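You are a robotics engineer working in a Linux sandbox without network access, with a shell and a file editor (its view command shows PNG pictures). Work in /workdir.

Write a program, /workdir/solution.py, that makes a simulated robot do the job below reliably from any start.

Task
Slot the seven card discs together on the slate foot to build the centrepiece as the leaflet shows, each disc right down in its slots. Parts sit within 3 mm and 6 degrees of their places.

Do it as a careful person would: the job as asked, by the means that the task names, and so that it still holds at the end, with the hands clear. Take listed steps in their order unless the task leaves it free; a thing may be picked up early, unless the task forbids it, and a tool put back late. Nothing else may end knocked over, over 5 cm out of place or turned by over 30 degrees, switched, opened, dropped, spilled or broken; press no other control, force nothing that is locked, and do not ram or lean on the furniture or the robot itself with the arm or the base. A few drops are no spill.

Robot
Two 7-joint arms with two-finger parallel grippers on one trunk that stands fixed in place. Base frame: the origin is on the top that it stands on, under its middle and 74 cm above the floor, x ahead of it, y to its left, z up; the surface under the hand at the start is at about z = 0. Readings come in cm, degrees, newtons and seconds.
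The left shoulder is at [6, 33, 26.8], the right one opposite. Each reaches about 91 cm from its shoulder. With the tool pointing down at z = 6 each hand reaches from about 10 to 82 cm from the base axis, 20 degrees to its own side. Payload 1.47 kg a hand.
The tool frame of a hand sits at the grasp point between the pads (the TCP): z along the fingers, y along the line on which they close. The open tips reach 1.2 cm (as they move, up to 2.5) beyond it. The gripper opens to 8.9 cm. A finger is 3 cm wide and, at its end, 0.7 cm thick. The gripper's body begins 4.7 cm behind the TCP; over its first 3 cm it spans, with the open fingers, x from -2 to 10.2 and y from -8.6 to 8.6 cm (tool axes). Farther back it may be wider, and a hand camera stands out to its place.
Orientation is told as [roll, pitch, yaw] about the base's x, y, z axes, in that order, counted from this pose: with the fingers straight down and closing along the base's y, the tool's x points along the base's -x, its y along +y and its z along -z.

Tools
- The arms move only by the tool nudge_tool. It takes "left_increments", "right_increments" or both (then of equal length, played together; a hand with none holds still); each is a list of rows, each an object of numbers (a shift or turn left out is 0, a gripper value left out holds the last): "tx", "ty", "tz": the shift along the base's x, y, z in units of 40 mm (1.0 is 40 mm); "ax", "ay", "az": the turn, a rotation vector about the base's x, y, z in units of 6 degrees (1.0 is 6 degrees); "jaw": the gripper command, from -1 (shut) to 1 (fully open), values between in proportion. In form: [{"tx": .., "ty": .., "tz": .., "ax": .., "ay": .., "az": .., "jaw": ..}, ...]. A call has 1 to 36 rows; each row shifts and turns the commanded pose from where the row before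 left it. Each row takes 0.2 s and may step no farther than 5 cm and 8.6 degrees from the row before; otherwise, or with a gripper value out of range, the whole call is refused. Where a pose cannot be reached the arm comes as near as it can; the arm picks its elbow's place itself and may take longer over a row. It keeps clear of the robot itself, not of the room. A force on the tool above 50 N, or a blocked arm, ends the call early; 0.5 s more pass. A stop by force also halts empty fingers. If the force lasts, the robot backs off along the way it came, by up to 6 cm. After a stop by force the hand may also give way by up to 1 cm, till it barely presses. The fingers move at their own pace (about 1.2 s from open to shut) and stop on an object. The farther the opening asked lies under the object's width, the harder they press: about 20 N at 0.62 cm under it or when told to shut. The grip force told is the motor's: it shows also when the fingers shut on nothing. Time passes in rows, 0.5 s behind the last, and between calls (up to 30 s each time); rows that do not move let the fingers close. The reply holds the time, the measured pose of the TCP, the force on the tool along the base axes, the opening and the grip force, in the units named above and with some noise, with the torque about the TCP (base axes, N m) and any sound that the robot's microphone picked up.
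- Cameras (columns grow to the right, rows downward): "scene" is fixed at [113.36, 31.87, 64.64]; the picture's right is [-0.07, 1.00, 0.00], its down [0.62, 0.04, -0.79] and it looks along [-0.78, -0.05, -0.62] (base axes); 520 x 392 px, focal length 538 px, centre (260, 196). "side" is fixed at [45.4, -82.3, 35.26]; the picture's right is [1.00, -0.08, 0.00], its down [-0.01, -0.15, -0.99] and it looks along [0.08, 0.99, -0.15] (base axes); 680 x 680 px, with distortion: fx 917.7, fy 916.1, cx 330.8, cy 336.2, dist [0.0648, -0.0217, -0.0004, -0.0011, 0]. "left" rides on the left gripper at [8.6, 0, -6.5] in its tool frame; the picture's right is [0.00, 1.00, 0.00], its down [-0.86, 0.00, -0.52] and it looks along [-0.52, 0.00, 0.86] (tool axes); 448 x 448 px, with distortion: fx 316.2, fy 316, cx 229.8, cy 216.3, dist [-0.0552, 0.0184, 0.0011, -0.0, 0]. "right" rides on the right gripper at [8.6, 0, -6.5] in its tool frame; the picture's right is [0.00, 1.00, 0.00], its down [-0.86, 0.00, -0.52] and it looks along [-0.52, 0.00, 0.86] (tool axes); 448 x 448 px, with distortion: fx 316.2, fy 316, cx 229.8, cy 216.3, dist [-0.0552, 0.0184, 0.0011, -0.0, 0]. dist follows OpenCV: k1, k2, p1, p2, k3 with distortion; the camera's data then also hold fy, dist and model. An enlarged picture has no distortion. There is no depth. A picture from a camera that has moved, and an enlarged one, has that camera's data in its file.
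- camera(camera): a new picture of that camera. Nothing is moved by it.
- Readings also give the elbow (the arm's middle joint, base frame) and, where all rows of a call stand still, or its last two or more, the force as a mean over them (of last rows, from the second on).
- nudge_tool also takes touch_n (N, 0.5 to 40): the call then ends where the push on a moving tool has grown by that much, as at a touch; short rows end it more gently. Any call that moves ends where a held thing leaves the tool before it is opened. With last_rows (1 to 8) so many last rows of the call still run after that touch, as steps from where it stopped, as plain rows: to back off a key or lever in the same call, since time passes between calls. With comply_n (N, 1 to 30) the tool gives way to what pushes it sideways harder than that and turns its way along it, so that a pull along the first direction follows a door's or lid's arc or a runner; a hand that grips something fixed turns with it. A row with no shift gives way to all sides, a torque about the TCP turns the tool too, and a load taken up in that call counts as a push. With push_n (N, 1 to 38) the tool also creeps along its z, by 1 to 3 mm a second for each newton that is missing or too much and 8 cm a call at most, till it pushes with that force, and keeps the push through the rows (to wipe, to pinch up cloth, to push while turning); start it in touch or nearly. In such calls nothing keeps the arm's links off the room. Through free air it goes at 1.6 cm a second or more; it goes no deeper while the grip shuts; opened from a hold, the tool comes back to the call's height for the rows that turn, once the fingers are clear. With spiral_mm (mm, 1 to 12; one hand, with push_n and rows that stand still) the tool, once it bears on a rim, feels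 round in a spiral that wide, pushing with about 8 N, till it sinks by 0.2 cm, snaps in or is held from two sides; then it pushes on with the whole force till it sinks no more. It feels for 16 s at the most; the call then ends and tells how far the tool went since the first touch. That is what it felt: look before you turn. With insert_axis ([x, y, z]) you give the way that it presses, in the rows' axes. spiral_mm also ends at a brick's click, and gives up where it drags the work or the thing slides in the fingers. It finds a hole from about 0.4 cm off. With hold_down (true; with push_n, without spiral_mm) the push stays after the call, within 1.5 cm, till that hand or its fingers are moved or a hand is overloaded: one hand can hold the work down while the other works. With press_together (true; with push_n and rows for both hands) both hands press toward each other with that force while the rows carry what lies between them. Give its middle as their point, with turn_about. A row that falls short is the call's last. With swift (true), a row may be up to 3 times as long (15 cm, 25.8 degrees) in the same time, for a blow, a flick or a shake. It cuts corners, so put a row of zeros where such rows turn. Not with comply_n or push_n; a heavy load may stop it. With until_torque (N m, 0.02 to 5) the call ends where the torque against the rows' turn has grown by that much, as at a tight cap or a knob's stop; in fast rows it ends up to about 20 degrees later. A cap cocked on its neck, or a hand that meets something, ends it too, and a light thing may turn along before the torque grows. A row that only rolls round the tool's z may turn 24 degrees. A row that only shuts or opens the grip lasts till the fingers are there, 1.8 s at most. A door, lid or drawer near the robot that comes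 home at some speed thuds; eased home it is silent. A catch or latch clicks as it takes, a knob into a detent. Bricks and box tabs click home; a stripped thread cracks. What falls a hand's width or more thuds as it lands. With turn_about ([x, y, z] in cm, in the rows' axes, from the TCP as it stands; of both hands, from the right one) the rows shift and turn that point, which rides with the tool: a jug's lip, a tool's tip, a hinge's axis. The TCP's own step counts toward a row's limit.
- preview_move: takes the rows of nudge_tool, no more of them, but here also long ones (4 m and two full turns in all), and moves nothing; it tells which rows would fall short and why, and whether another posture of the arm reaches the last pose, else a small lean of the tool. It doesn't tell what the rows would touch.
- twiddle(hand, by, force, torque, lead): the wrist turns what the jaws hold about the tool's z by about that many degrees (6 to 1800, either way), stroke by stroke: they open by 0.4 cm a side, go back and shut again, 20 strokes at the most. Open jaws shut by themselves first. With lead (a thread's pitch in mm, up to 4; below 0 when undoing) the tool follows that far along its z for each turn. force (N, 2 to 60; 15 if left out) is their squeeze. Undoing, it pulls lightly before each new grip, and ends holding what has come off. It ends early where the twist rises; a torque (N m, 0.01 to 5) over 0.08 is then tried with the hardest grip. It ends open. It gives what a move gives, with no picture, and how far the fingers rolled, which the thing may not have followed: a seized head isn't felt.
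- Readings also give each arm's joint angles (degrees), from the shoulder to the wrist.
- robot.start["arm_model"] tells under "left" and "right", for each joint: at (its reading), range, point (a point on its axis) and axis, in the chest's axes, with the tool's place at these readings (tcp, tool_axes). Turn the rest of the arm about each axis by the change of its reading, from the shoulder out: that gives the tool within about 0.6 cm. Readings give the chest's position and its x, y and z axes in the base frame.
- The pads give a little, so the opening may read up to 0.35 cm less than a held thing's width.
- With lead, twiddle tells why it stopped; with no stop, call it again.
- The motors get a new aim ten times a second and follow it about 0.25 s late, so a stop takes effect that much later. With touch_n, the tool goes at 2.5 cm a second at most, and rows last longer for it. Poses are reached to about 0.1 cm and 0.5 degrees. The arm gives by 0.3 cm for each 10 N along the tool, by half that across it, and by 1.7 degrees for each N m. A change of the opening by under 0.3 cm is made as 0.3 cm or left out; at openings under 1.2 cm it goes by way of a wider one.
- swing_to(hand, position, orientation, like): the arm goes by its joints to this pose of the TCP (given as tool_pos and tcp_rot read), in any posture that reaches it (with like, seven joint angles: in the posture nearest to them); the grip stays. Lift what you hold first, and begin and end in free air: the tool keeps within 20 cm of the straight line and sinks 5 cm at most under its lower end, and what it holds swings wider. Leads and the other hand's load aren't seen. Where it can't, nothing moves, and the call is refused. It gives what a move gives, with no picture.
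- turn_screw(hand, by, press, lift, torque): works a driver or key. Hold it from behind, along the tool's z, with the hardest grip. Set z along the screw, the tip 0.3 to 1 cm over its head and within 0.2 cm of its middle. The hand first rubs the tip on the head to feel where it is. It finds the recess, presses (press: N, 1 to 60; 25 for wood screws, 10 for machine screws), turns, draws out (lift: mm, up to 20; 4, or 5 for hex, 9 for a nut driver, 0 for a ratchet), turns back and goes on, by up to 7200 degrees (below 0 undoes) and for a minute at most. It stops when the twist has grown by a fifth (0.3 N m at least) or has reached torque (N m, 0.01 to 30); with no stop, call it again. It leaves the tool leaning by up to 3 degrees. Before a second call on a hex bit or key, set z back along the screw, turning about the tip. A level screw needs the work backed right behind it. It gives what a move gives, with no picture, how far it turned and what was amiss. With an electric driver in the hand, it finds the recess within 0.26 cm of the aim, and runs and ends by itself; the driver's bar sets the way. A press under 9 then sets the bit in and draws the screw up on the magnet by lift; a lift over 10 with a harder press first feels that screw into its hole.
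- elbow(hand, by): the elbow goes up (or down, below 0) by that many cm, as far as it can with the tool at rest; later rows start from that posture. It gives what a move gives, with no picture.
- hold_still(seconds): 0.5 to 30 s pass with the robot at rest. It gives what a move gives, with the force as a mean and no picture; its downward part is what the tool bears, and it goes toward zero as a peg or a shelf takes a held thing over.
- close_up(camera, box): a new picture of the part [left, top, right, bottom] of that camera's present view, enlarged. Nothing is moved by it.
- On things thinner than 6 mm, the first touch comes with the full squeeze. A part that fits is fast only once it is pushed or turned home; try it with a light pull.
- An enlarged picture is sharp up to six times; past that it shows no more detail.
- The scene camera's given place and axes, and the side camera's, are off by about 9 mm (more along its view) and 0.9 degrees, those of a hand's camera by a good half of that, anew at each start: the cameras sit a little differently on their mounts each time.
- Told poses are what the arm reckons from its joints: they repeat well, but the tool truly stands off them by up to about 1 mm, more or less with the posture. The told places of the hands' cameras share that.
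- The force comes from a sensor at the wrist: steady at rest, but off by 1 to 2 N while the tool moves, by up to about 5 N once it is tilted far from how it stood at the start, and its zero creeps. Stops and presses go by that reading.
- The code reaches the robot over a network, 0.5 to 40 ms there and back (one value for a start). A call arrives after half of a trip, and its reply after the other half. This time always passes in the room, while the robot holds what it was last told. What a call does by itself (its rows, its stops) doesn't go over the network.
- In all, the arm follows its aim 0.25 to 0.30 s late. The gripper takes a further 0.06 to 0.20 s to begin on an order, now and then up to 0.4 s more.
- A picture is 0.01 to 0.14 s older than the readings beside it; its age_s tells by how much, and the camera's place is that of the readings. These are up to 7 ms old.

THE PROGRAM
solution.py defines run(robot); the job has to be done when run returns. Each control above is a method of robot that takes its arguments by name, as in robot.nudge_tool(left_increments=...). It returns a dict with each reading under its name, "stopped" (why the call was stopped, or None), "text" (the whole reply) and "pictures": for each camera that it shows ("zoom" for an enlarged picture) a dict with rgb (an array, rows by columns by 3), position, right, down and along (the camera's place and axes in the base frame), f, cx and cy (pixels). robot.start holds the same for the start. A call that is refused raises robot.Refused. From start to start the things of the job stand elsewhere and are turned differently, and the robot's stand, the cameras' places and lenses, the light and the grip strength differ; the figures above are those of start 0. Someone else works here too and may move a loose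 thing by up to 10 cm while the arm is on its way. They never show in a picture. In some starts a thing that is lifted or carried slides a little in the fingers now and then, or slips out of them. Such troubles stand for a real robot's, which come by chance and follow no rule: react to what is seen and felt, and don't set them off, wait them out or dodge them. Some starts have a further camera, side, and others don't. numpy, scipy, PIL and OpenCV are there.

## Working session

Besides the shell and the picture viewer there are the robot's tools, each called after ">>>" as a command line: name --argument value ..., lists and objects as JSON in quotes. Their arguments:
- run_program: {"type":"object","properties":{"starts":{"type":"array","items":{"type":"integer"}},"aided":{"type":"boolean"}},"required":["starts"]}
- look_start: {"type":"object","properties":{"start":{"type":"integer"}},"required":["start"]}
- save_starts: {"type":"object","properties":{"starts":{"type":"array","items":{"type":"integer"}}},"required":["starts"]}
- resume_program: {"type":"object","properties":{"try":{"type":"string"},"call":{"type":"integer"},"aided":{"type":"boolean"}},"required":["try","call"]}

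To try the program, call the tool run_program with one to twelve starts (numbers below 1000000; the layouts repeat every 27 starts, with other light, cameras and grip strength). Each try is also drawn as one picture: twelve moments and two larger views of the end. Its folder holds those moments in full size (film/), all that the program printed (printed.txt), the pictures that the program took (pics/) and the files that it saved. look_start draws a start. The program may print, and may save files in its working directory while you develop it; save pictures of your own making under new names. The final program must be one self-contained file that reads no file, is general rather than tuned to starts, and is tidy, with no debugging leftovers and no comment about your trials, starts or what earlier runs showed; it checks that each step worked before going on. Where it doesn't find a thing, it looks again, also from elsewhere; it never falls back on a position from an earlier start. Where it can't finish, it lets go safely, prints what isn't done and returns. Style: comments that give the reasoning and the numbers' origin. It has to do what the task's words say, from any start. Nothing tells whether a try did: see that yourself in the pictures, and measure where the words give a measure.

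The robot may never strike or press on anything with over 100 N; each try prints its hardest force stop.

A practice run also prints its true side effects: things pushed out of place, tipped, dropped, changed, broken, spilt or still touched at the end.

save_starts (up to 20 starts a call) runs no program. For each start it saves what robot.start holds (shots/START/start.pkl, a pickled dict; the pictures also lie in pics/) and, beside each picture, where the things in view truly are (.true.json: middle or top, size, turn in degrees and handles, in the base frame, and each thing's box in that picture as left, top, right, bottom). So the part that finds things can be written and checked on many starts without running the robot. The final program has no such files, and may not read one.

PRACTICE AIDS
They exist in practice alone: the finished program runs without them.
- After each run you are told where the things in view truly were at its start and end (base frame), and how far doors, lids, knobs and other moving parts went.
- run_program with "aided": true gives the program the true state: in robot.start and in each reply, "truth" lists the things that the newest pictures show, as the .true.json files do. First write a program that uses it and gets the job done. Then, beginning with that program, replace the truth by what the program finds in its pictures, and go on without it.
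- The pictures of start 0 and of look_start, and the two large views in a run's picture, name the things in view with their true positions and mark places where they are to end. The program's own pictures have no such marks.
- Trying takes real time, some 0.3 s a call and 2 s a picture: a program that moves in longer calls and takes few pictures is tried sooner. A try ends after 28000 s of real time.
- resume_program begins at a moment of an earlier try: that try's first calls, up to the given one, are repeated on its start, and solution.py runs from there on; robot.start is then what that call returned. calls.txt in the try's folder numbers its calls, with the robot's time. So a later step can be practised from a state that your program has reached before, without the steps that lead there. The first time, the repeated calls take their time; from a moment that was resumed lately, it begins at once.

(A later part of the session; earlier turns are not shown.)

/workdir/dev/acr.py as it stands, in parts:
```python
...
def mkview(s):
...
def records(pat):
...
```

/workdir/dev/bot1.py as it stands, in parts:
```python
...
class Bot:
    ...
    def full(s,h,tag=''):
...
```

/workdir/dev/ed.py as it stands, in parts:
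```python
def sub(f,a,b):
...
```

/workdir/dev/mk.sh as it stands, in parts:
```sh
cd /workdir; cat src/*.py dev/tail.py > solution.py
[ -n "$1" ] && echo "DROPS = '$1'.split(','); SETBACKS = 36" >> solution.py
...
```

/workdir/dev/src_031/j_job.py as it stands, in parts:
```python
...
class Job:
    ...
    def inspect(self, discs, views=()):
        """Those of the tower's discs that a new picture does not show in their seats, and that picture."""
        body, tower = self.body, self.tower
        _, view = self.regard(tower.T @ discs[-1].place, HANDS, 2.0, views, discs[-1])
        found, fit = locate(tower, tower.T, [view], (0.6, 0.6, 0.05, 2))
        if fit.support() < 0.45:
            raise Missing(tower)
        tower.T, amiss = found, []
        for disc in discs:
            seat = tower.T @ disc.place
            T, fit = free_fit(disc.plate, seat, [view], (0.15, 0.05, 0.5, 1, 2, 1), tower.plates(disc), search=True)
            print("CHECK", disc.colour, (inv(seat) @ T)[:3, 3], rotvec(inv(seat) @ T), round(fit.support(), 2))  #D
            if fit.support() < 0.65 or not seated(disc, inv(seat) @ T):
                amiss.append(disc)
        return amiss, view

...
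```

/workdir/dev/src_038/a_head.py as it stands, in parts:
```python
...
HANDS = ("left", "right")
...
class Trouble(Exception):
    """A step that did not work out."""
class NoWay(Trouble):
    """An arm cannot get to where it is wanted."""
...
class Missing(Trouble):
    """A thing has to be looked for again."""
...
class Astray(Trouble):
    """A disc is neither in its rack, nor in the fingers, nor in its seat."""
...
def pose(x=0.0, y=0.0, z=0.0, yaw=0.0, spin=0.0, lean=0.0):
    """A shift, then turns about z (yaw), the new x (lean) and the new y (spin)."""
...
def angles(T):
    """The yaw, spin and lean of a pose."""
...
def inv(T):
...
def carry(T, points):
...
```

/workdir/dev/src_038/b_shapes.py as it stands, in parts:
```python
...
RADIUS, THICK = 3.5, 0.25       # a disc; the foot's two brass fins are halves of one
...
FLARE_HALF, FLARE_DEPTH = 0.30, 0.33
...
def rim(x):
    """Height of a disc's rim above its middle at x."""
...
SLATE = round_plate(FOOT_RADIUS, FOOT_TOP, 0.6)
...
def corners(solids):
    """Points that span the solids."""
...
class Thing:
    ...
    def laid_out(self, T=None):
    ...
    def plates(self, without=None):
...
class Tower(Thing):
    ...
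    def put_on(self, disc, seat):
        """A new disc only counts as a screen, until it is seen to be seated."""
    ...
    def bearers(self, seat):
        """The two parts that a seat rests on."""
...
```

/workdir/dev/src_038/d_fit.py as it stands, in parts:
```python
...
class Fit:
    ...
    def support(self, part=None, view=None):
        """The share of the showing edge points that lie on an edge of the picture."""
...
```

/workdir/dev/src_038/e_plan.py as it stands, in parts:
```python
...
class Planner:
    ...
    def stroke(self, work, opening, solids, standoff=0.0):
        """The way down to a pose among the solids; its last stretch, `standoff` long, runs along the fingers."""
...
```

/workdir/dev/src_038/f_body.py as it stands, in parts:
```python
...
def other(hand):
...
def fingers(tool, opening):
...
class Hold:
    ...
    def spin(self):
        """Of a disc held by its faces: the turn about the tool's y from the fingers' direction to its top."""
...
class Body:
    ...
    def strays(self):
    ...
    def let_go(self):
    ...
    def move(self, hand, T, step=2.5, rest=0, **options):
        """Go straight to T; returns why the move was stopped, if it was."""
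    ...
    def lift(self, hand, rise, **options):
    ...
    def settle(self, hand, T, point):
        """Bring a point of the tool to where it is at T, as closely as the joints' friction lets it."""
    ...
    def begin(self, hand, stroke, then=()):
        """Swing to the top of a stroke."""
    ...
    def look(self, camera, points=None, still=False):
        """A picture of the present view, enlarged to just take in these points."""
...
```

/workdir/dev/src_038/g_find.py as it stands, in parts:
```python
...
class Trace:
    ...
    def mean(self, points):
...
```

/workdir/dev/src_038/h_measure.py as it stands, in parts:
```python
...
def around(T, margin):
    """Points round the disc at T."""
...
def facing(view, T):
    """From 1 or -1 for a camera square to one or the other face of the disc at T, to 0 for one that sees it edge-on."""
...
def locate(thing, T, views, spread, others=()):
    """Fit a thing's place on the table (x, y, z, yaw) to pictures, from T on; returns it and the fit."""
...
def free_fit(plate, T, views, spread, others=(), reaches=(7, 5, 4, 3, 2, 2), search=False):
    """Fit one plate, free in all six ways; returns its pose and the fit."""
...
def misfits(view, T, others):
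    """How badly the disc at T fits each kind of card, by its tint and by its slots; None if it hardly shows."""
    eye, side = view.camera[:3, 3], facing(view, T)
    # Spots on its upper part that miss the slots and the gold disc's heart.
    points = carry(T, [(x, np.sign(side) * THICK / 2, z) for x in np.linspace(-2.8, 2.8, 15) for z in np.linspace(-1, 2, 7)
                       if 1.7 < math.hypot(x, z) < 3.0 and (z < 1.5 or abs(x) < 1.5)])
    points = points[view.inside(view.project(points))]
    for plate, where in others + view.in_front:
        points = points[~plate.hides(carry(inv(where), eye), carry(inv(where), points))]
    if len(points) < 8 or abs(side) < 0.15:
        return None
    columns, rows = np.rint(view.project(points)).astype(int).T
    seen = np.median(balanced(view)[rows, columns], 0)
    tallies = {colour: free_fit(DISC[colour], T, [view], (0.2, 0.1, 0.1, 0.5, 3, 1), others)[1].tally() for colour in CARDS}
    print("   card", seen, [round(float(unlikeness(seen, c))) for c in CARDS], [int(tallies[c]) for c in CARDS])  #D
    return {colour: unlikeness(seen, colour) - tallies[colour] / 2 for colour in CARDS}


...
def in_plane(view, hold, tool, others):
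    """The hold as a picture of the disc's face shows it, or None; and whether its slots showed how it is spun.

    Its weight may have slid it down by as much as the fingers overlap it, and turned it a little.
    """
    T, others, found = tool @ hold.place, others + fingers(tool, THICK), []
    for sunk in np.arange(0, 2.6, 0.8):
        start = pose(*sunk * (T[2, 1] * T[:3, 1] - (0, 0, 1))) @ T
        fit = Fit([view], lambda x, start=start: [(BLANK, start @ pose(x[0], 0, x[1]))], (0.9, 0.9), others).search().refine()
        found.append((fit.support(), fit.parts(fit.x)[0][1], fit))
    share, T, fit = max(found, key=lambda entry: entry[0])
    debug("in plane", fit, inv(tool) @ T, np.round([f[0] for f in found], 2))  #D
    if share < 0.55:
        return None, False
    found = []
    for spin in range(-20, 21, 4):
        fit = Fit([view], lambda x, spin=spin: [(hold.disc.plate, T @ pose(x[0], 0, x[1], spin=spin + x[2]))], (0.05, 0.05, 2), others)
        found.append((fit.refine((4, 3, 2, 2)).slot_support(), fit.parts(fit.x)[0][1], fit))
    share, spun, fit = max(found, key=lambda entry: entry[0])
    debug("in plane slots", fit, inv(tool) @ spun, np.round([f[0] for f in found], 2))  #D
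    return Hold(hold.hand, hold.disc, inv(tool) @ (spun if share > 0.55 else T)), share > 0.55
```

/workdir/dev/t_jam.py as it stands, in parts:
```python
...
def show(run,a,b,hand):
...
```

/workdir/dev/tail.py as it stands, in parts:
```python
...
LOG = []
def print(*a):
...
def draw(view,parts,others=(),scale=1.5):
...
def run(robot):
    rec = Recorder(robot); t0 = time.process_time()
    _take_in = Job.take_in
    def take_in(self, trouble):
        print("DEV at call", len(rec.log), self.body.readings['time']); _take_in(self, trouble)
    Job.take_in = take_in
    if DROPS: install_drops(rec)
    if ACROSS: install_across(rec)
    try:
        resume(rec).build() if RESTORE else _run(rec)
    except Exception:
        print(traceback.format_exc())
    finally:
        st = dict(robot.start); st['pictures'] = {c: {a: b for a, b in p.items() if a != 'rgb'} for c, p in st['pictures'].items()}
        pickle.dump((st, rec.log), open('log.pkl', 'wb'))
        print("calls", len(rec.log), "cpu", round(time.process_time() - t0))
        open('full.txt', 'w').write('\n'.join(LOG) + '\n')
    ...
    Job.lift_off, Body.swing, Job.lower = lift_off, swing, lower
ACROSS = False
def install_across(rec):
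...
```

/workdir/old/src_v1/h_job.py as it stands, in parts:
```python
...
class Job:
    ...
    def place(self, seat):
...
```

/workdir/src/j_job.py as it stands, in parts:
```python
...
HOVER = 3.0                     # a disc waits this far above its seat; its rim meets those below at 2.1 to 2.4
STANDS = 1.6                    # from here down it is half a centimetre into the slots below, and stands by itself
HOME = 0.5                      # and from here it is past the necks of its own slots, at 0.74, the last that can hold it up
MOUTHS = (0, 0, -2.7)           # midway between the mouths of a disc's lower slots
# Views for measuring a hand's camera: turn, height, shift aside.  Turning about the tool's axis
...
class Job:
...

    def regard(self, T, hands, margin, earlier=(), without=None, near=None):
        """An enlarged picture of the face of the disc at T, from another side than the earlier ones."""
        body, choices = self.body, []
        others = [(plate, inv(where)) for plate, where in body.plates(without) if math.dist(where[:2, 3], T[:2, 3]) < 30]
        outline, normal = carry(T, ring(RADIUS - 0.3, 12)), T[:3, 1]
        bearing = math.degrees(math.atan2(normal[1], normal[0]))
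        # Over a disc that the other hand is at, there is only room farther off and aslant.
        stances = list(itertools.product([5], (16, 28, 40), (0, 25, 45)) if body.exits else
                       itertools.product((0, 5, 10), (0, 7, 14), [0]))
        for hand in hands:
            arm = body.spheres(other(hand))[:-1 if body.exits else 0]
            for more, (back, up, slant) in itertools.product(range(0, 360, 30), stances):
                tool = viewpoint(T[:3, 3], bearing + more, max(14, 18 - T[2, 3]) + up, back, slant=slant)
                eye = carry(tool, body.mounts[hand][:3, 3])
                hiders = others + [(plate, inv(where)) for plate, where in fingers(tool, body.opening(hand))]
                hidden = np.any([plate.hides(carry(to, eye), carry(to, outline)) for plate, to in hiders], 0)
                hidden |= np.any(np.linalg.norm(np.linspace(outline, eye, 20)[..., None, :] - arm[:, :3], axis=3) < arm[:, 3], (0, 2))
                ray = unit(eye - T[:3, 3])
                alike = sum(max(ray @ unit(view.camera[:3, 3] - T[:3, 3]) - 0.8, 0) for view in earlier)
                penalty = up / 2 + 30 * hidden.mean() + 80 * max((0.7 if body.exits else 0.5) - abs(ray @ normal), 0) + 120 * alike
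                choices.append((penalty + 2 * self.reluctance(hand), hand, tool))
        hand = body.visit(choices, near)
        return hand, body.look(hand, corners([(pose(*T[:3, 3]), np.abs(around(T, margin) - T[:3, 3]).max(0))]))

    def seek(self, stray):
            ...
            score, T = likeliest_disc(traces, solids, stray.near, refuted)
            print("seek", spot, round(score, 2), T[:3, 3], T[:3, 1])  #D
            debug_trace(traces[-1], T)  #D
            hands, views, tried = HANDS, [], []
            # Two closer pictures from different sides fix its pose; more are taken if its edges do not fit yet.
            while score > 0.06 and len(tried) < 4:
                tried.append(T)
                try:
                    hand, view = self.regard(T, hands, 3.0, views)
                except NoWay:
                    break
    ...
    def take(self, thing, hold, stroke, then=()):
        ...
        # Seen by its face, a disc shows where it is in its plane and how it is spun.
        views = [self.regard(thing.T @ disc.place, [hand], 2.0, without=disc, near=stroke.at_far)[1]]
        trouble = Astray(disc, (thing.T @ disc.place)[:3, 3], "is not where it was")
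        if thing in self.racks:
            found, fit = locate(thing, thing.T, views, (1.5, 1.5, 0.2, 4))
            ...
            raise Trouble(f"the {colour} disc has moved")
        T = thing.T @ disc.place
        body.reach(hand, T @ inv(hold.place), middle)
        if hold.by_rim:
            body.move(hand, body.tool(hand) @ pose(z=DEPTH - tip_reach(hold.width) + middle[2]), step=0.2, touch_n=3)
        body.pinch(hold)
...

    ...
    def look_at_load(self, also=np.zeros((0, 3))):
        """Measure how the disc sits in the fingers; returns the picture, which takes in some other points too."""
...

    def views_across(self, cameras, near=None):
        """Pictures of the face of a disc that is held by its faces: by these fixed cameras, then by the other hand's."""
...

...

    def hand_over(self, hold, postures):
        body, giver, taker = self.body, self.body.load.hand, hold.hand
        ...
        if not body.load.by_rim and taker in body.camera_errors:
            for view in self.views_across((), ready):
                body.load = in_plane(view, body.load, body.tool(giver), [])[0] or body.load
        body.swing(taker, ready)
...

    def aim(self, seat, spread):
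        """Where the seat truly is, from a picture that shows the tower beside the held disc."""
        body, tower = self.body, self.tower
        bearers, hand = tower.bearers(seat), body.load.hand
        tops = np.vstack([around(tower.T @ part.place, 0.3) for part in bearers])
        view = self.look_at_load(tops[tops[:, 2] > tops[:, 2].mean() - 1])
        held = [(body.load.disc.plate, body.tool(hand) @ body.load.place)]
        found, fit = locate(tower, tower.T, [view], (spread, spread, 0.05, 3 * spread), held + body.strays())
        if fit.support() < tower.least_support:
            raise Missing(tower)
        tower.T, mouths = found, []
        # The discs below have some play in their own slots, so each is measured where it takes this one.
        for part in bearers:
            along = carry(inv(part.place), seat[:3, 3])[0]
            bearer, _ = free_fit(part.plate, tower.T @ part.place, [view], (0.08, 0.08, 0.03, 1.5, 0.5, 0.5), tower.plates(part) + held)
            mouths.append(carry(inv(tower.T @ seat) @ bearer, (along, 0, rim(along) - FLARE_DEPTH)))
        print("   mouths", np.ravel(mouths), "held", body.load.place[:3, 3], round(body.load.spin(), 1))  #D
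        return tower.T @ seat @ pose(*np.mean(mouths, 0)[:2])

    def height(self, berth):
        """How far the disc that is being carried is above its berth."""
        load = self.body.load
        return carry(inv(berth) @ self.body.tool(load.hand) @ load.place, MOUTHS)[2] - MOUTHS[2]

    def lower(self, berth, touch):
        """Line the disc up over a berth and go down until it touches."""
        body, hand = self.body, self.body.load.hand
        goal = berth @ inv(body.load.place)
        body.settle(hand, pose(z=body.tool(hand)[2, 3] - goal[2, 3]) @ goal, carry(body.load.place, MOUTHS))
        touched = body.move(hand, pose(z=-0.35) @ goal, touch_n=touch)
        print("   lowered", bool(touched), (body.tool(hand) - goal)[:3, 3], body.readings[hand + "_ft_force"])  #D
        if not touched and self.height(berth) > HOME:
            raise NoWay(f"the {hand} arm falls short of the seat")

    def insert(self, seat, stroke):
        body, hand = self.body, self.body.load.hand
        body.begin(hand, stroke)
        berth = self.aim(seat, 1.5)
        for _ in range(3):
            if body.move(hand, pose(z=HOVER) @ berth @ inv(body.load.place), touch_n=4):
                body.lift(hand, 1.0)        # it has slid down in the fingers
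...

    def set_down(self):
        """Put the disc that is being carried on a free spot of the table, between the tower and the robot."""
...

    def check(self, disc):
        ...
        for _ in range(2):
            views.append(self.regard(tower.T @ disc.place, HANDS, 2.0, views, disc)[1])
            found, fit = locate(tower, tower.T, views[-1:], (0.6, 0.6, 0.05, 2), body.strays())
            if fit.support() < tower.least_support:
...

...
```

```bash
cd /workdir; python3 - <<'E'
import glob,re,numpy as np
S=[]
for d in sorted(glob.glob('runs/0[3]*')):
    try: L=open(d+'/full.txt').read().split('\n')
    except: continue
    for l in L:
        if l.strip().startswith('mouths'):
            m=[float(x) for x in re.findall(r'-?\d+\.\d*',l)]; S.append((abs(m[0]-m[3])-4,(m[0]+m[3])/2,m[1]-m[4],d))
a=np.array([s[:3] for s in S]); print(len(a)); print(np.percentile(np.abs(a),[50,90,97,99,100],axis=0).round(2))
print([(round(s[0],2),s[3][5:]) for s in S if abs(s[0])>0.12])
E
cat > dev/t_acr2.py <<'E'
exec(open('/workdir/dev/acr.py').read())
for r in records(sys.argv[1]):
    t,T,tool,seat=r['thing'],r['T'],r['tool'],r['seat']; out=[]; V={}
    held=[(r['hold'].disc.plate,T)]
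    for c in ('side','other'):
        if c not in r['views']: continue
        v=mkview(r['views'][c]); fc=abs(facing(v,T))
        if fc<0.44: continue
        found,fit=locate(t,t.T,[v],(2.5,2.5,2.5,2),fingers(tool,THICK)+held); v.camera=t.T@inv(found)@v.camera
        if fit.support()>0.7: V[c]=v
    V['own']=mkview(r['views']['own'])
    out.append('%5.2f %5.2f'%tuple((inv(t.T@seat)@r['berth'])[:2,3]))
    for c in ('side','other'):
        if c not in V: out.append(' '*35); continue
        M=[];S=[]
        for part in t.bearers(seat):
            along=carry(inv(part.place),seat[:3,3])[0]
            b,fit=free_fit(part.plate,t.T@part.place,[V[c]],(0.08,0.08,0.03,1.5,0.5,0.5),t.plates(part)+held+fingers(tool,THICK))
            M.append(carry(inv(t.T@seat)@b,(along,0,rim(along)-FLARE_DEPTH))); S.append(fit.support())
        M=np.array(M); out.append('x%5.2f sp%5.2f y%5.2f s%.2f %.2f   '%(M[:,0].mean(),abs(M[0,0]-M[1,0])-4,M[:,1].mean(),*S))
    tl=[x['tilt'] for part in t.bearers(seat) for x in r['truth'] if x['name']=='slotted disc' and np.linalg.norm(x['centre']-(t.T@part.place)[:3,3])<0.6]
    P(r['id'].ljust(9),r['colour'][:3],'|'.join(out),tl)
E
time python3 dev/t_acr2.py 039
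```

```text
481
[[0.01 0.01 0.01]
 [0.04 0.02 0.02]
 [0.05 0.03 0.04]
 [0.06 0.04 0.05]
 [0.11 0.07 0.06]]
[]
039_11.0  pin -0.00  0.00|x 0.01 sp-0.00 y-0.00 s0.88 0.93   |x 0.00 sp 0.02 y-0.00 s0.89 0.89    []
039_11.1  pin  0.00 -0.01|x-0.03 sp 0.01 y-0.00 s0.94 1.00   |x 0.01 sp-0.00 y-0.03 s0.95 0.96    []
039_11.2  gre -0.02  0.01|                                   |x 0.01 sp 0.06 y 0.01 s0.93 0.85    [0, 0]
039_11.3  gre  0.01 -0.01|                                   |x 0.00 sp 0.03 y-0.00 s0.94 0.74    [0, 0]
039_11.4  gre -0.01 -0.01|x-0.01 sp 0.01 y-0.02 s0.98 0.96   |x 0.00 sp 0.03 y-0.02 s0.92 0.87    [0, 0]
039_11.5  gre -0.00 -0.00|x-0.01 sp-0.00 y-0.02 s0.97 0.90   |x-0.00 sp-0.00 y-0.02 s0.85 0.83    [0, 0]
039_11.6  gol  0.00 -0.00|                                   |x-0.02 sp 0.06 y 0.00 s0.80 0.95    [0, 0]
039_12.0  pin -0.00 -0.00|x 0.00 sp 0.00 y 0.00 s0.97 0.97   |x-0.00 sp 0.01 y 0.00 s1.00 0.84    []
039_12.1  pin -0.00 -0.01|x-0.00 sp 0.01 y-0.01 s0.99 0.98   |                                    []
039_12.2  gre  0.01 -0.00|x 0.01 sp 0.01 y-0.00 s0.91 0.80   |x 0.01 sp-0.01 y 0.02 s0.89 0.93    [0, 0]
039_12.3  gre  0.01  0.01|x-0.00 sp 0.05 y 0.01 s0.95 0.87   |x-0.02 sp-0.01 y-0.02 s0.89 0.85    [0, 0]
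039_12.4  gre  0.00 -0.00|x-0.00 sp 0.03 y-0.00 s0.96 0.92   |x 0.00 sp 0.03 y 0.00 s0.82 0.86    [0, 0]
039_12.5  gre -0.03 -0.00|x-0.00 sp-0.02 y-0.01 s0.96 0.95   |x 0.00 sp 0.02 y 0.01 s0.83 0.99    [0, 0]
039_12.6  gol  0.01  0.01|x 0.00 sp 0.03 y-0.00 s0.67 0.95   |x-0.01 sp 0.03 y 0.00 s0.93 0.80    [0, 0]
039_19.0  pin -0.00  0.00|                                   |x-0.00 sp 0.00 y-0.00 s0.92 0.92    []
039_19.1  pin -0.01  0.00|                                   |x-0.01 sp 0.01 y 0.02 s0.86 0.79    []
039_19.2  gre  0.02  0.01|                                   |x 0.01 sp-0.01 y-0.02 s0.95 0.90    [0, 0]
039_19.3  gre  0.02  0.01|                                   |                                    [0, 0]
039_19.4  gre  0.00 -0.00|                                   |x-0.01 sp 0.00 y 0.02 s0.88 0.88    [0, 0]
039_19.5  gre -0.01  0.01|                                   |x-0.01 sp 0.01 y-0.00 s0.86 0.91    [0, 0]
039_19.6  gol -0.01  0.00|                                   |x 0.01 sp 0.01 y-0.01 s0.92 0.77    [0, 0]
039_20.0  pin  0.00 -0.00|                                   |x-0.00 sp 0.02 y-0.01 s0.86 0.94    []
039_20.1  pin -0.02 -0.00|                                   |x-0.01 sp 0.01 y-0.01 s0.95 0.99    []
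039_20.2  gre  0.05  0.01|                                   |x-0.00 sp-0.04 y 0.01 s0.95 0.89    [0, 0]
039_20.3  gre -0.00 -0.02|                                   |x 0.00 sp-0.01 y-0.01 s0.93 0.79    [0, 0]
039_20.4  gre  0.01  0.00|                                   |                                    [0, 0]
039_20.5  gre  0.00  0.00|                                   |x-0.03 sp-0.02 y 0.01 s0.77 0.62    [0, 0]
039_20.6  gol -0.04  0.00|                                   |x-0.00 sp-0.04 y-0.00 s0.94 0.88    [0, 0]
039_22.0  pin  0.00 -0.00|x-0.01 sp 0.01 y 0.01 s0.97 0.97   |x-0.02 sp 0.03 y-0.00 s0.80 0.81    []
039_22.1  pin -0.00  0.00|x 0.00 sp 0.02 y 0.02 s0.98 1.00   |x 0.00 sp 0.05 y 0.01 s0.86 0.93    []
039_22.2  gre -0.01  0.01|                                   |x-0.01 sp-0.02 y 0.01 s0.79 0.75    [0, 0]
039_22.3  gre -0.00  0.01|                                   |x 0.00 sp-0.02 y-0.00 s0.81 0.87    [0, 0]
039_22.4  gre -0.01 -0.00|x 0.00 sp 0.03 y 0.00 s0.96 0.94   |x-0.01 sp-0.00 y-0.01 s0.80 0.75    [0, 0]
039_22.5  gre -0.02 -0.01|x 0.01 sp-0.00 y 0.01 s0.95 0.95   |x-0.03 sp-0.05 y 0.00 s0.70 0.67    [0, 0]
039_22.6  gol -0.00 -0.00|                                   |x-0.00 sp-0.01 y 0.00 s0.96 0.93    [0, 0]
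039_25.0  pin  0.00 -0.01|                                   |x 0.00 sp 0.01 y-0.01 s0.86 0.84    []
039_25.1  pin -0.02 -0.01|                                   |x-0.01 sp-0.01 y-0.02 s0.86 0.92    []
039_25.2  gre -0.01  0.00|                                   |x 0.00 sp 0.03 y-0.00 s0.96 0.82    [0, 180]
039_25.3  gre -0.02  0.02|                                   |x-0.00 sp-0.02 y-0.01 s0.96 0.88    [0, 180]
039_25.4  gre -0.04  0.01|                                   |x-0.01 sp-0.03 y-0.00 s0.84 0.85    [0, 0]
039_25.5  gre  0.03  0.00|                                   |x-0.00 sp 0.02 y 0.01 s0.88 0.87    [0, 0]
039_25.6  gol  0.02 -0.01|                                   |x-0.01 sp 0.04 y-0.01 s0.94 0.82    [0, 0]
039_3.0   pin -0.00  0.00|x 0.01 sp 0.00 y-0.01 s0.98 0.99   |x 0.04 sp 0.04 y-0.00 s0.99 1.00    []
039_3.1   pin -0.00  0.00|x-0.00 sp 0.00 y 0.02 s0.98 0.98   |x 0.01 sp 0.06 y 0.01 s0.92 0.98    []
039_3.2   gre -0.02  0.02|x 0.02 sp-0.03 y 0.03 s0.93 0.96   |x 0.00 sp-0.03 y-0.03 s0.88 0.92    [0, 0]
039_3.3   gre -0.00 -0.01|x 0.02 sp-0.03 y 0.00 s0.93 0.94   |x-0.02 sp-0.03 y-0.00 s0.91 0.98    [0, 0]
039_3.4   gre -0.02 -0.01|x 0.00 sp-0.02 y 0.00 s0.92 0.93   |x-0.01 sp-0.03 y-0.01 s0.86 0.86    [0, 0]
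039_3.5   gre  0.03 -0.01|x-0.00 sp 0.01 y-0.00 s0.94 0.88   |x 0.01 sp 0.04 y-0.02 s0.85 0.93    [0, 0]
039_3.6   gol  0.01  0.00|x 0.01 sp-0.02 y 0.00 s0.98 0.89   |x-0.00 sp-0.04 y 0.04 s0.85 0.91    [0, 0]
039_6.0   pin  0.00 -0.00|                                   |x-0.00 sp 0.01 y-0.00 s0.92 0.84    []
039_6.1   pin  0.00  0.01|                                   |x-0.00 sp 0.02 y-0.01 s0.93 0.96    []
039_6.2   gre -0.01 -0.00|x 0.00 sp-0.02 y-0.01 s0.94 0.96   |x 0.01 sp 0.02 y-0.00 s0.91 0.85    [0, 0]
039_6.3   gre  0.00  0.00|x 0.00 sp 0.01 y-0.01 s0.92 0.96   |x 0.01 sp 0.03 y-0.01 s0.89 0.91    [0, 0]
039_6.4   gre -0.02  0.00|                                   |x-0.01 sp 0.02 y-0.01 s0.74 0.81    [0, 0]
039_6.5   gre -0.00  0.00|                                   |x-0.00 sp 0.00 y-0.00 s0.82 0.87    [0, 0]
039_6.6   gol -0.01 -0.00|x 0.01 sp 0.01 y 0.01 s0.97 0.97   |x-0.00 sp 0.02 y-0.02 s0.92 0.85    [0, 0]
real	0m26.637s
user	0m26.152s
sys	0m0.589s
```

```bash
cd /workdir; cat > dev/t_acr3.py <<'E'
exec(open('/workdir/dev/acr.py').read())
ims=[]
for r in records('039'):
    if r['id'][4:] not in sys.argv[1:]: continue
    t,T,tool=r['thing'],r['T'],r['tool']
    v=mkview(r['views']['other'])
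    hiders=fingers(tool,THICK)+[(r['hold'].disc.plate,T)]
    found,fit=locate(t,t.T,[v],(2.5,2.5,2.5,2),hiders); P(r['id'],(inv(t.T)@found)[:3,3],angles(inv(t.T)@found)[0], list(r['errors']), r['hand']); v.camera=t.T@inv(found)@v.camera
    seen,spun=in_plane(v,r['hold'],tool,t.plates()); P(LOG[-1])
    im=draw(v,t.laid_out()+[(seen.disc.plate,tool@seen.place)],fingers(tool,THICK)+[(SLATE,t.T@t.screens[0].place)])
    ims.append(cv2.resize(im,(672,672)))
cv2.imwrite('/workdir/view/a.jpg',np.vstack([np.hstack(ims[:3]),np.hstack(ims[3:6])]))
E
python3 dev/t_acr3.py 19.0 25.1 6.4 19.3 20.4 12.4
```

```text
039_12.4 [-0.05 -0.11 -0.02] -0.10924931794993287 ['left', 'right'] right
[2] in plane slots [ 0.04 -0.07  2.61] [  -0.  -178.9    0. ] support [0.84] 207 [0.   0.02 0.24 0.31 0.86 0.88 0.9  0.42 0.3  0.3  0.04]
039_19.0 [-0.62  0.26 -0.61] 0.6239549864958428 ['left'] left
[5] in plane slots [-0.02 -0.02  2.24] [-180.   179.9    0. ] support [0.93] 251 [0.02 0.03 0.34 0.37 0.85 0.84 0.88 0.46 0.4  0.05 0.05]
039_19.3 [-0.06  0.23 -0.07] 0.0506136110880795 ['left', 'right'] right
[8] in plane slots [-0.12 -0.03  2.76] [180.  179.7   0. ] support [0.8] 191 [0.05 0.02 0.03 0.4  0.4  0.7  0.55 0.38 0.38 0.19 0.07]
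039_20.4 [-0.02 -0.06 -0.04] -0.37688696591050436 ['left', 'right'] left
[11] in plane slots [-0.02 -0.04  2.71] [ 180.  -179.8    0. ] support [0.95] 219 [0.04 0.02 0.5  0.48 0.89 0.89 0.89 0.52 0.52 0.02 0.02]
039_25.1 [-0.13 -0.14 -0.12] 0.8130503181411052 ['left', 'right'] left
[14] in plane slots [ 0.02 -0.08  2.38] [180. 175.   0.] support [0.77] 209 [0.18 0.14 0.31 0.43 0.7  0.68 0.7  0.42 0.26 0.37 0.31]
039_6.4 [ 0.27 -0.69  0.11] -0.22665187623559652 ['left'] left
[17] in plane slots [-0.02  0.    2.71] [ 180.  -177.5    0. ] support [0.92] 223 [0.03 0.03 0.22 0.39 0.71 0.75 0.83 0.59 0.25 0.22 0.  ]
```

View /workdir/view/a.jpg

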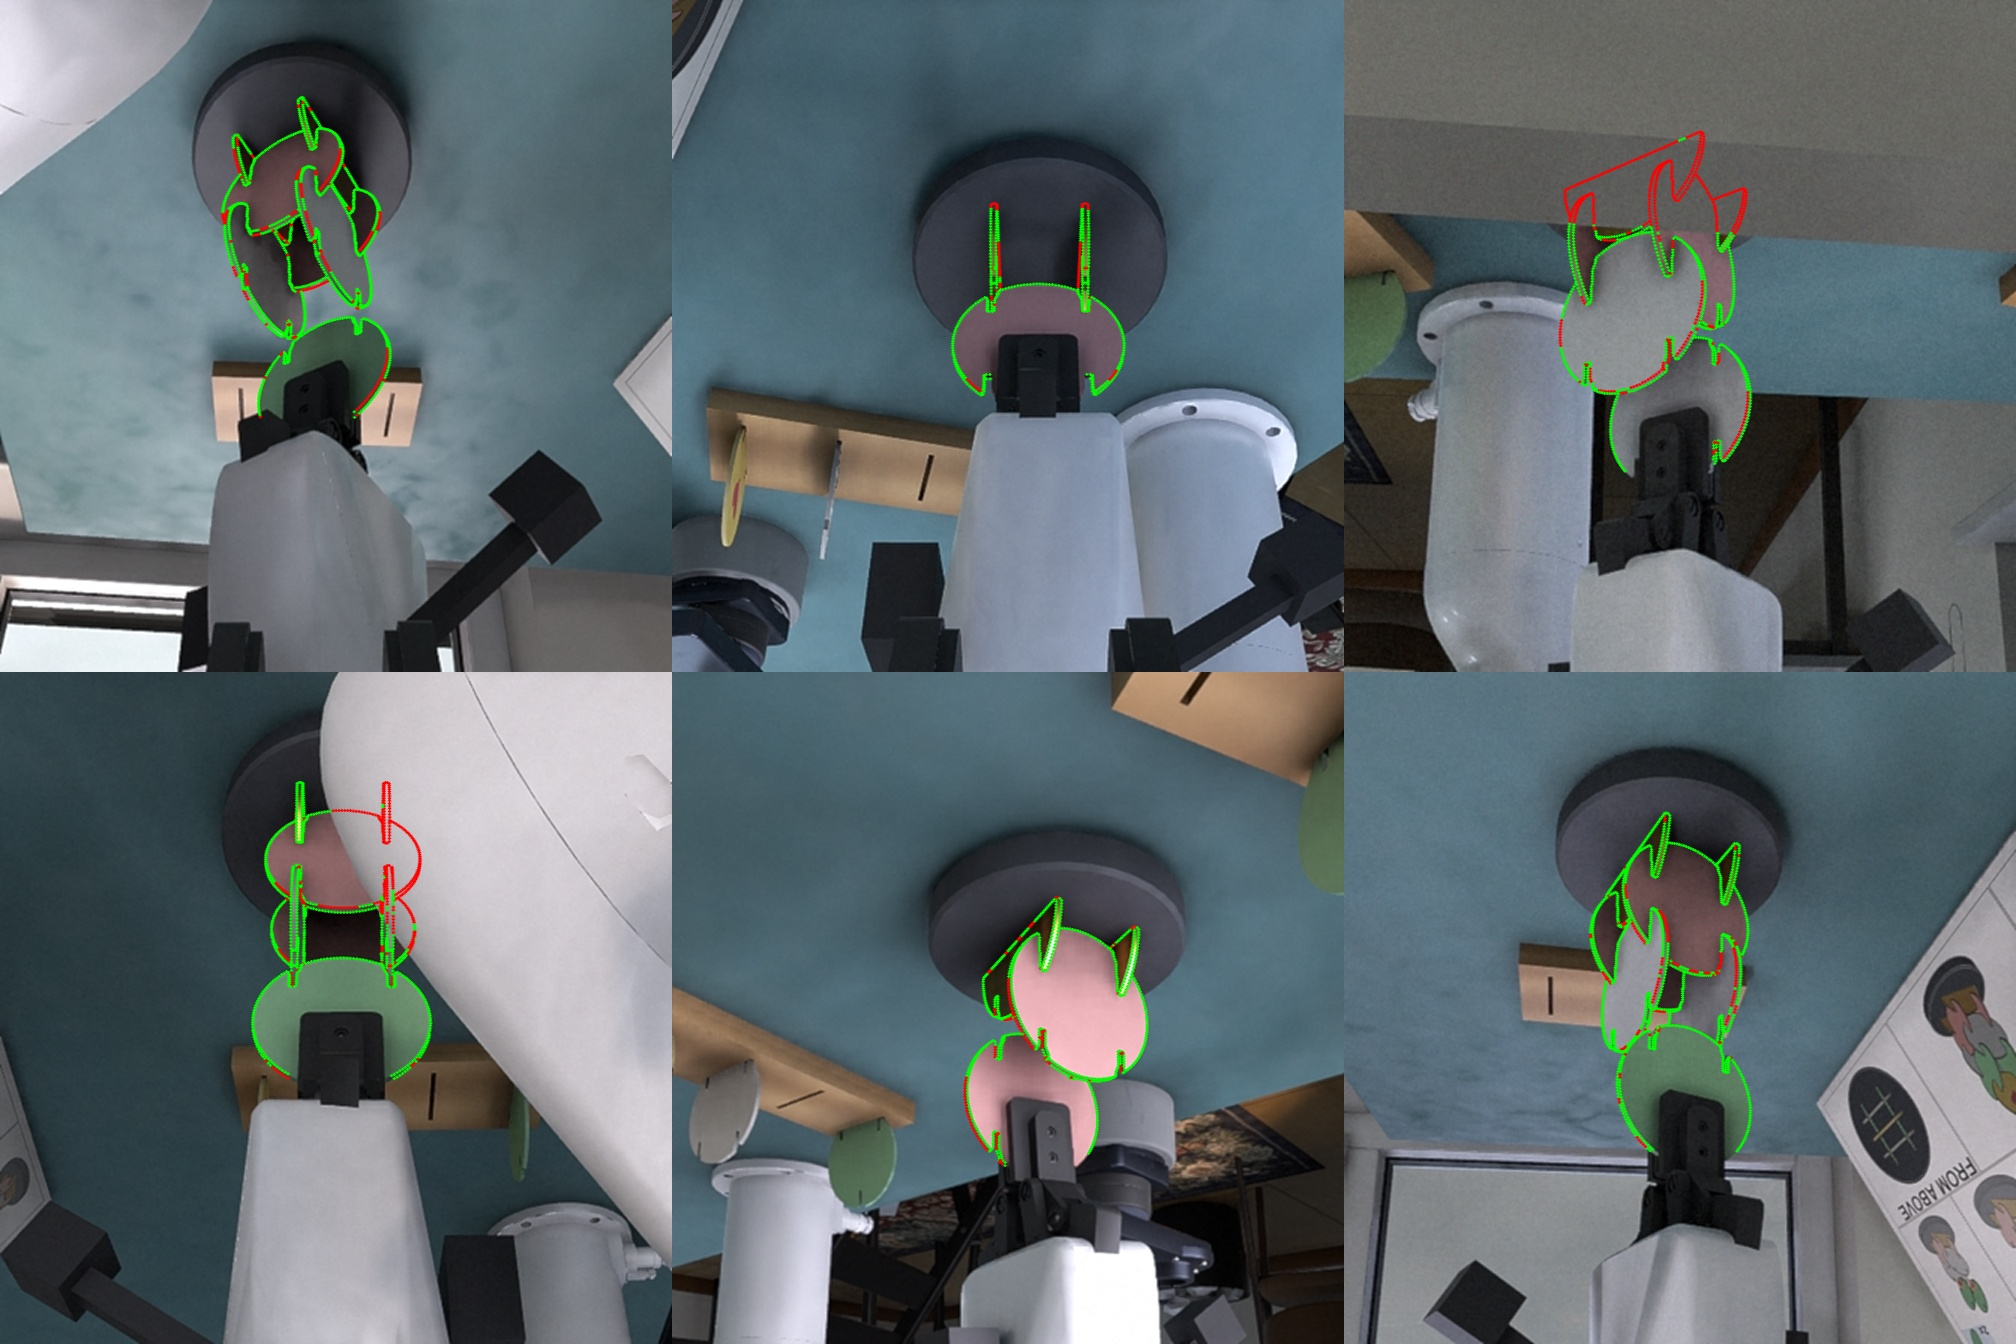

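```bash
cd /workdir; python3 - <<'E'
import sys,re; sys.path.insert(0,'dev')
from ed import sub
f='j_job.py'
sub(f,'''STANDS = 1.6                    # from here down it is half a centimetre into the slots below, and stands by itself
HOME = 0.5                      # and from here it is past the necks of its own slots, at 0.74, the last that can hold it up
''','''HOME = 0.5                      # from here down it is past the necks of its own slots, at 0.74, the last that can hold it up
''')
sub(f,'''    def regard(self, T, hands, margin, earlier=(), without=None, near=None):
        """An enlarged picture of the face of the disc at T, from another side than the earlier ones."""''',
'''    def regard(self, T, hands, points, earlier=(), without=None, near=None):
        """A hand's picture of the face of the disc at T, enlarged to the points, from another side than the earlier ones."""''')
sub(f,'''        return hand, body.look(hand, corners([(pose(*T[:3, 3]), np.abs(around(T, margin) - T[:3, 3]).max(0))]))''','''        return hand, body.look(hand, points)''')
sub(f,"self.regard(T, hands, 3.0, views)","self.regard(T, hands, around(T, 4.5), views)")
sub(f,'''        views = [self.regard(thing.T @ disc.place, [hand], 2.0, without=disc, near=stroke.at_far)[1]]
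        trouble = Astray(disc, (thing.T @ disc.place)[:3, 3], "is not where it was")
''','''        T = thing.T @ disc.place
        views = [self.regard(T, [hand], around(T, 3), without=disc, near=stroke.at_far)[1]]
        trouble = Astray(disc, T[:3, 3], "is not where it was")
''')
sub(f,'''            views.append(self.regard(tower.T @ disc.place, HANDS, 2.0, views, disc)[1])
''','''            seat = tower.T @ disc.place
            views.append(self.regard(seat, HANDS, around(seat, 3), views, disc)[1])
''')
s=open('src/'+f).read()
a,b=s.index("    def views_across("),s.index("    def hand_over(")
s=s[:a]+'''    def views_across(self, cameras=(), also=np.zeros((0, 3)), near=None):
        """Pictures of the face of a disc that is held by its faces: by the other hand, then by these fixed cameras."""
        body, load = self.body, self.body.load
        T = body.tool(load.hand) @ load.place
        points = np.vstack([around(T, 2), around(pose(z=-2) @ T, 2), also])
        with contextlib.suppress(NoWay):
            yield self.regard(T, [other(load.hand)], points, near=near)[1]
        for camera in cameras:
            if abs(facing(body.lenses[camera], T)) > 0.35:
                yield body.look(camera, around(pose(z=-2) @ T, 5.5))

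    def look_across(self, seat, cameras=()):
        """Measure, over its seat, where the disc has slid to in the fingers; tells whether it could be made out."""
        body, tower = self.body, self.tower
        bearers = np.vstack([around(tower.T @ part.place, 1) for part in tower.bearers(seat)])
        for view in self.views_across(cameras, bearers):
            # With the tower in the same picture, the camera's errors drop out.
            tool = body.tool(body.load.hand)
            hiders = fingers(tool, THICK) + [(body.load.disc.plate, tool @ body.load.place)]
            found, fit = locate(tower, tower.T, [view], (2.5, 2.5, 2.5, 2), hiders)
            view.camera = tower.T @ inv(found) @ view.camera
            seen = in_plane(view, body.load, tool, body.plates()) if fit.support() > tower.least_support else None
            if seen:
                body.load = seen
                return True
        return False

'''+s[b:]
a,b=s.index("    def aim("),s.index("    def set_down(")
s=s[:a]+'''    def aim(self, seat, spread):
        """Measure the tower and the held disc against each other, along and across its plane; returns where the seat is."""
        body, tower = self.body, self.tower
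        tops = np.vstack([around(tower.T @ part.place, 0.3) for part in tower.bearers(seat)])
        view = self.look_at_load(tops[tops[:, 2] > tops[:, 2].mean() - 1])
        held = [(body.load.disc.plate, body.tool(body.load.hand) @ body.load.place)]
        found, fit = locate(tower, tower.T, [view], (spread, spread, 0.05, 3 * spread), held + body.strays())
        if fit.support() < tower.least_support:
            raise Missing(tower)
        tower.T = found
        self.look_across(seat)
        print("   aimed", body.load.place[:3, 3], round(body.load.spin(), 1))  #D
        return tower.T @ seat

    def miss(self, berth):
        """How far the mouths of the carried disc's slots are from where they belong, in the berth's frame."""
        load = self.body.load
        return carry(inv(berth) @ self.body.tool(load.hand) @ load.place, MOUTHS) - MOUTHS

    def lower(self, berth, touch):
        """Line the disc up over a berth and go down until it touches; tells whether that was at the height of the berth."""
        body, hand = self.body, self.body.load.hand
        goal = berth @ inv(body.load.place)
        body.settle(hand, pose(z=body.tool(hand)[2, 3] - goal[2, 3]) @ goal, carry(body.load.place, MOUTHS))
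        # The arm gives by about 0.15 before the touch is felt, so it is sent well past that.
        touched = body.move(hand, pose(z=-0.45) @ goal, touch_n=touch)
        print("   lowered", bool(touched), (body.tool(hand) - goal)[:3, 3], body.readings[hand + "_ft_force"])  #D
        if not touched and self.miss(berth)[2] > HOME:
            raise NoWay(f"the {hand} arm falls short of the seat")
        return -0.3 < self.miss(berth)[2] < HOME

    def insert(self, seat, stroke):
        body, hand = self.body, self.body.load.hand
        fixed = [camera for camera in body.lenses if camera not in HANDS]
        body.begin(hand, stroke)
        berth = self.aim(seat, 1.5)
        # The flares forgive 0.15 either way; later tries are a little firmer, and that much to each side.
        for aside, touch in ((0, 4), (0, 6), (0.15, 6), (-0.15, 6)):
            if body.move(hand, pose(z=HOVER) @ berth @ inv(body.load.place), touch_n=4):
                body.lift(hand, 1.0)        # it has slid down in the fingers
            berth = self.aim(seat, 0.25)
            # If the hand stops at another height, the disc is beside its slots or else has just slid in the fingers.
            if self.lower(berth @ pose(aside), touch) or (self.look_across(seat, fixed) and np.abs(self.miss(berth)).max() < HOME):
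                self.tower.put_on(body.let_go().disc, seat)
                self.stalls = 0
                return
            print("   across", round(self.miss(berth)[2], 2))  #D
            body.lift(hand, HOVER - self.miss(berth)[2])
        raise Trouble(f"the {body.load.disc.colour} disc does not go into its slots")

'''+s[b:]
open('src/'+f,'w').write(s)
sub(f,'''            for view in self.views_across((), ready):
                body.load = in_plane(view, body.load, body.tool(giver), [])[0] or body.load''','''            for view in self.views_across(near=ready):
                body.load = in_plane(view, body.load, body.tool(giver), []) or body.load''')
f='h_measure.py'
sub(f,'''    """The hold as a picture of the disc's face shows it, or None; and whether its slots showed how it is spun.''','''    """The hold as a picture of the disc's face shows it, or None; its spin stays as it was unless the slots show.''')
sub(f,"        return None, False\n","        return None\n")
sub(f,"inv(tool) @ (spun if share > 0.55 else T)), share > 0.55","inv(tool) @ (spun if share > 0.55 else T))")
s=open('dev/tail.py').read()
s=s[:s.index("ACROSS = False")].replace("    if ACROSS: install_across(rec)\n","")
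open('dev/tail.py','w').write(s)
E
grep -n "STANDS\|self.height\|with_spin" src/*.py; sh dev/mk.sh
```

```text
(no output)
```

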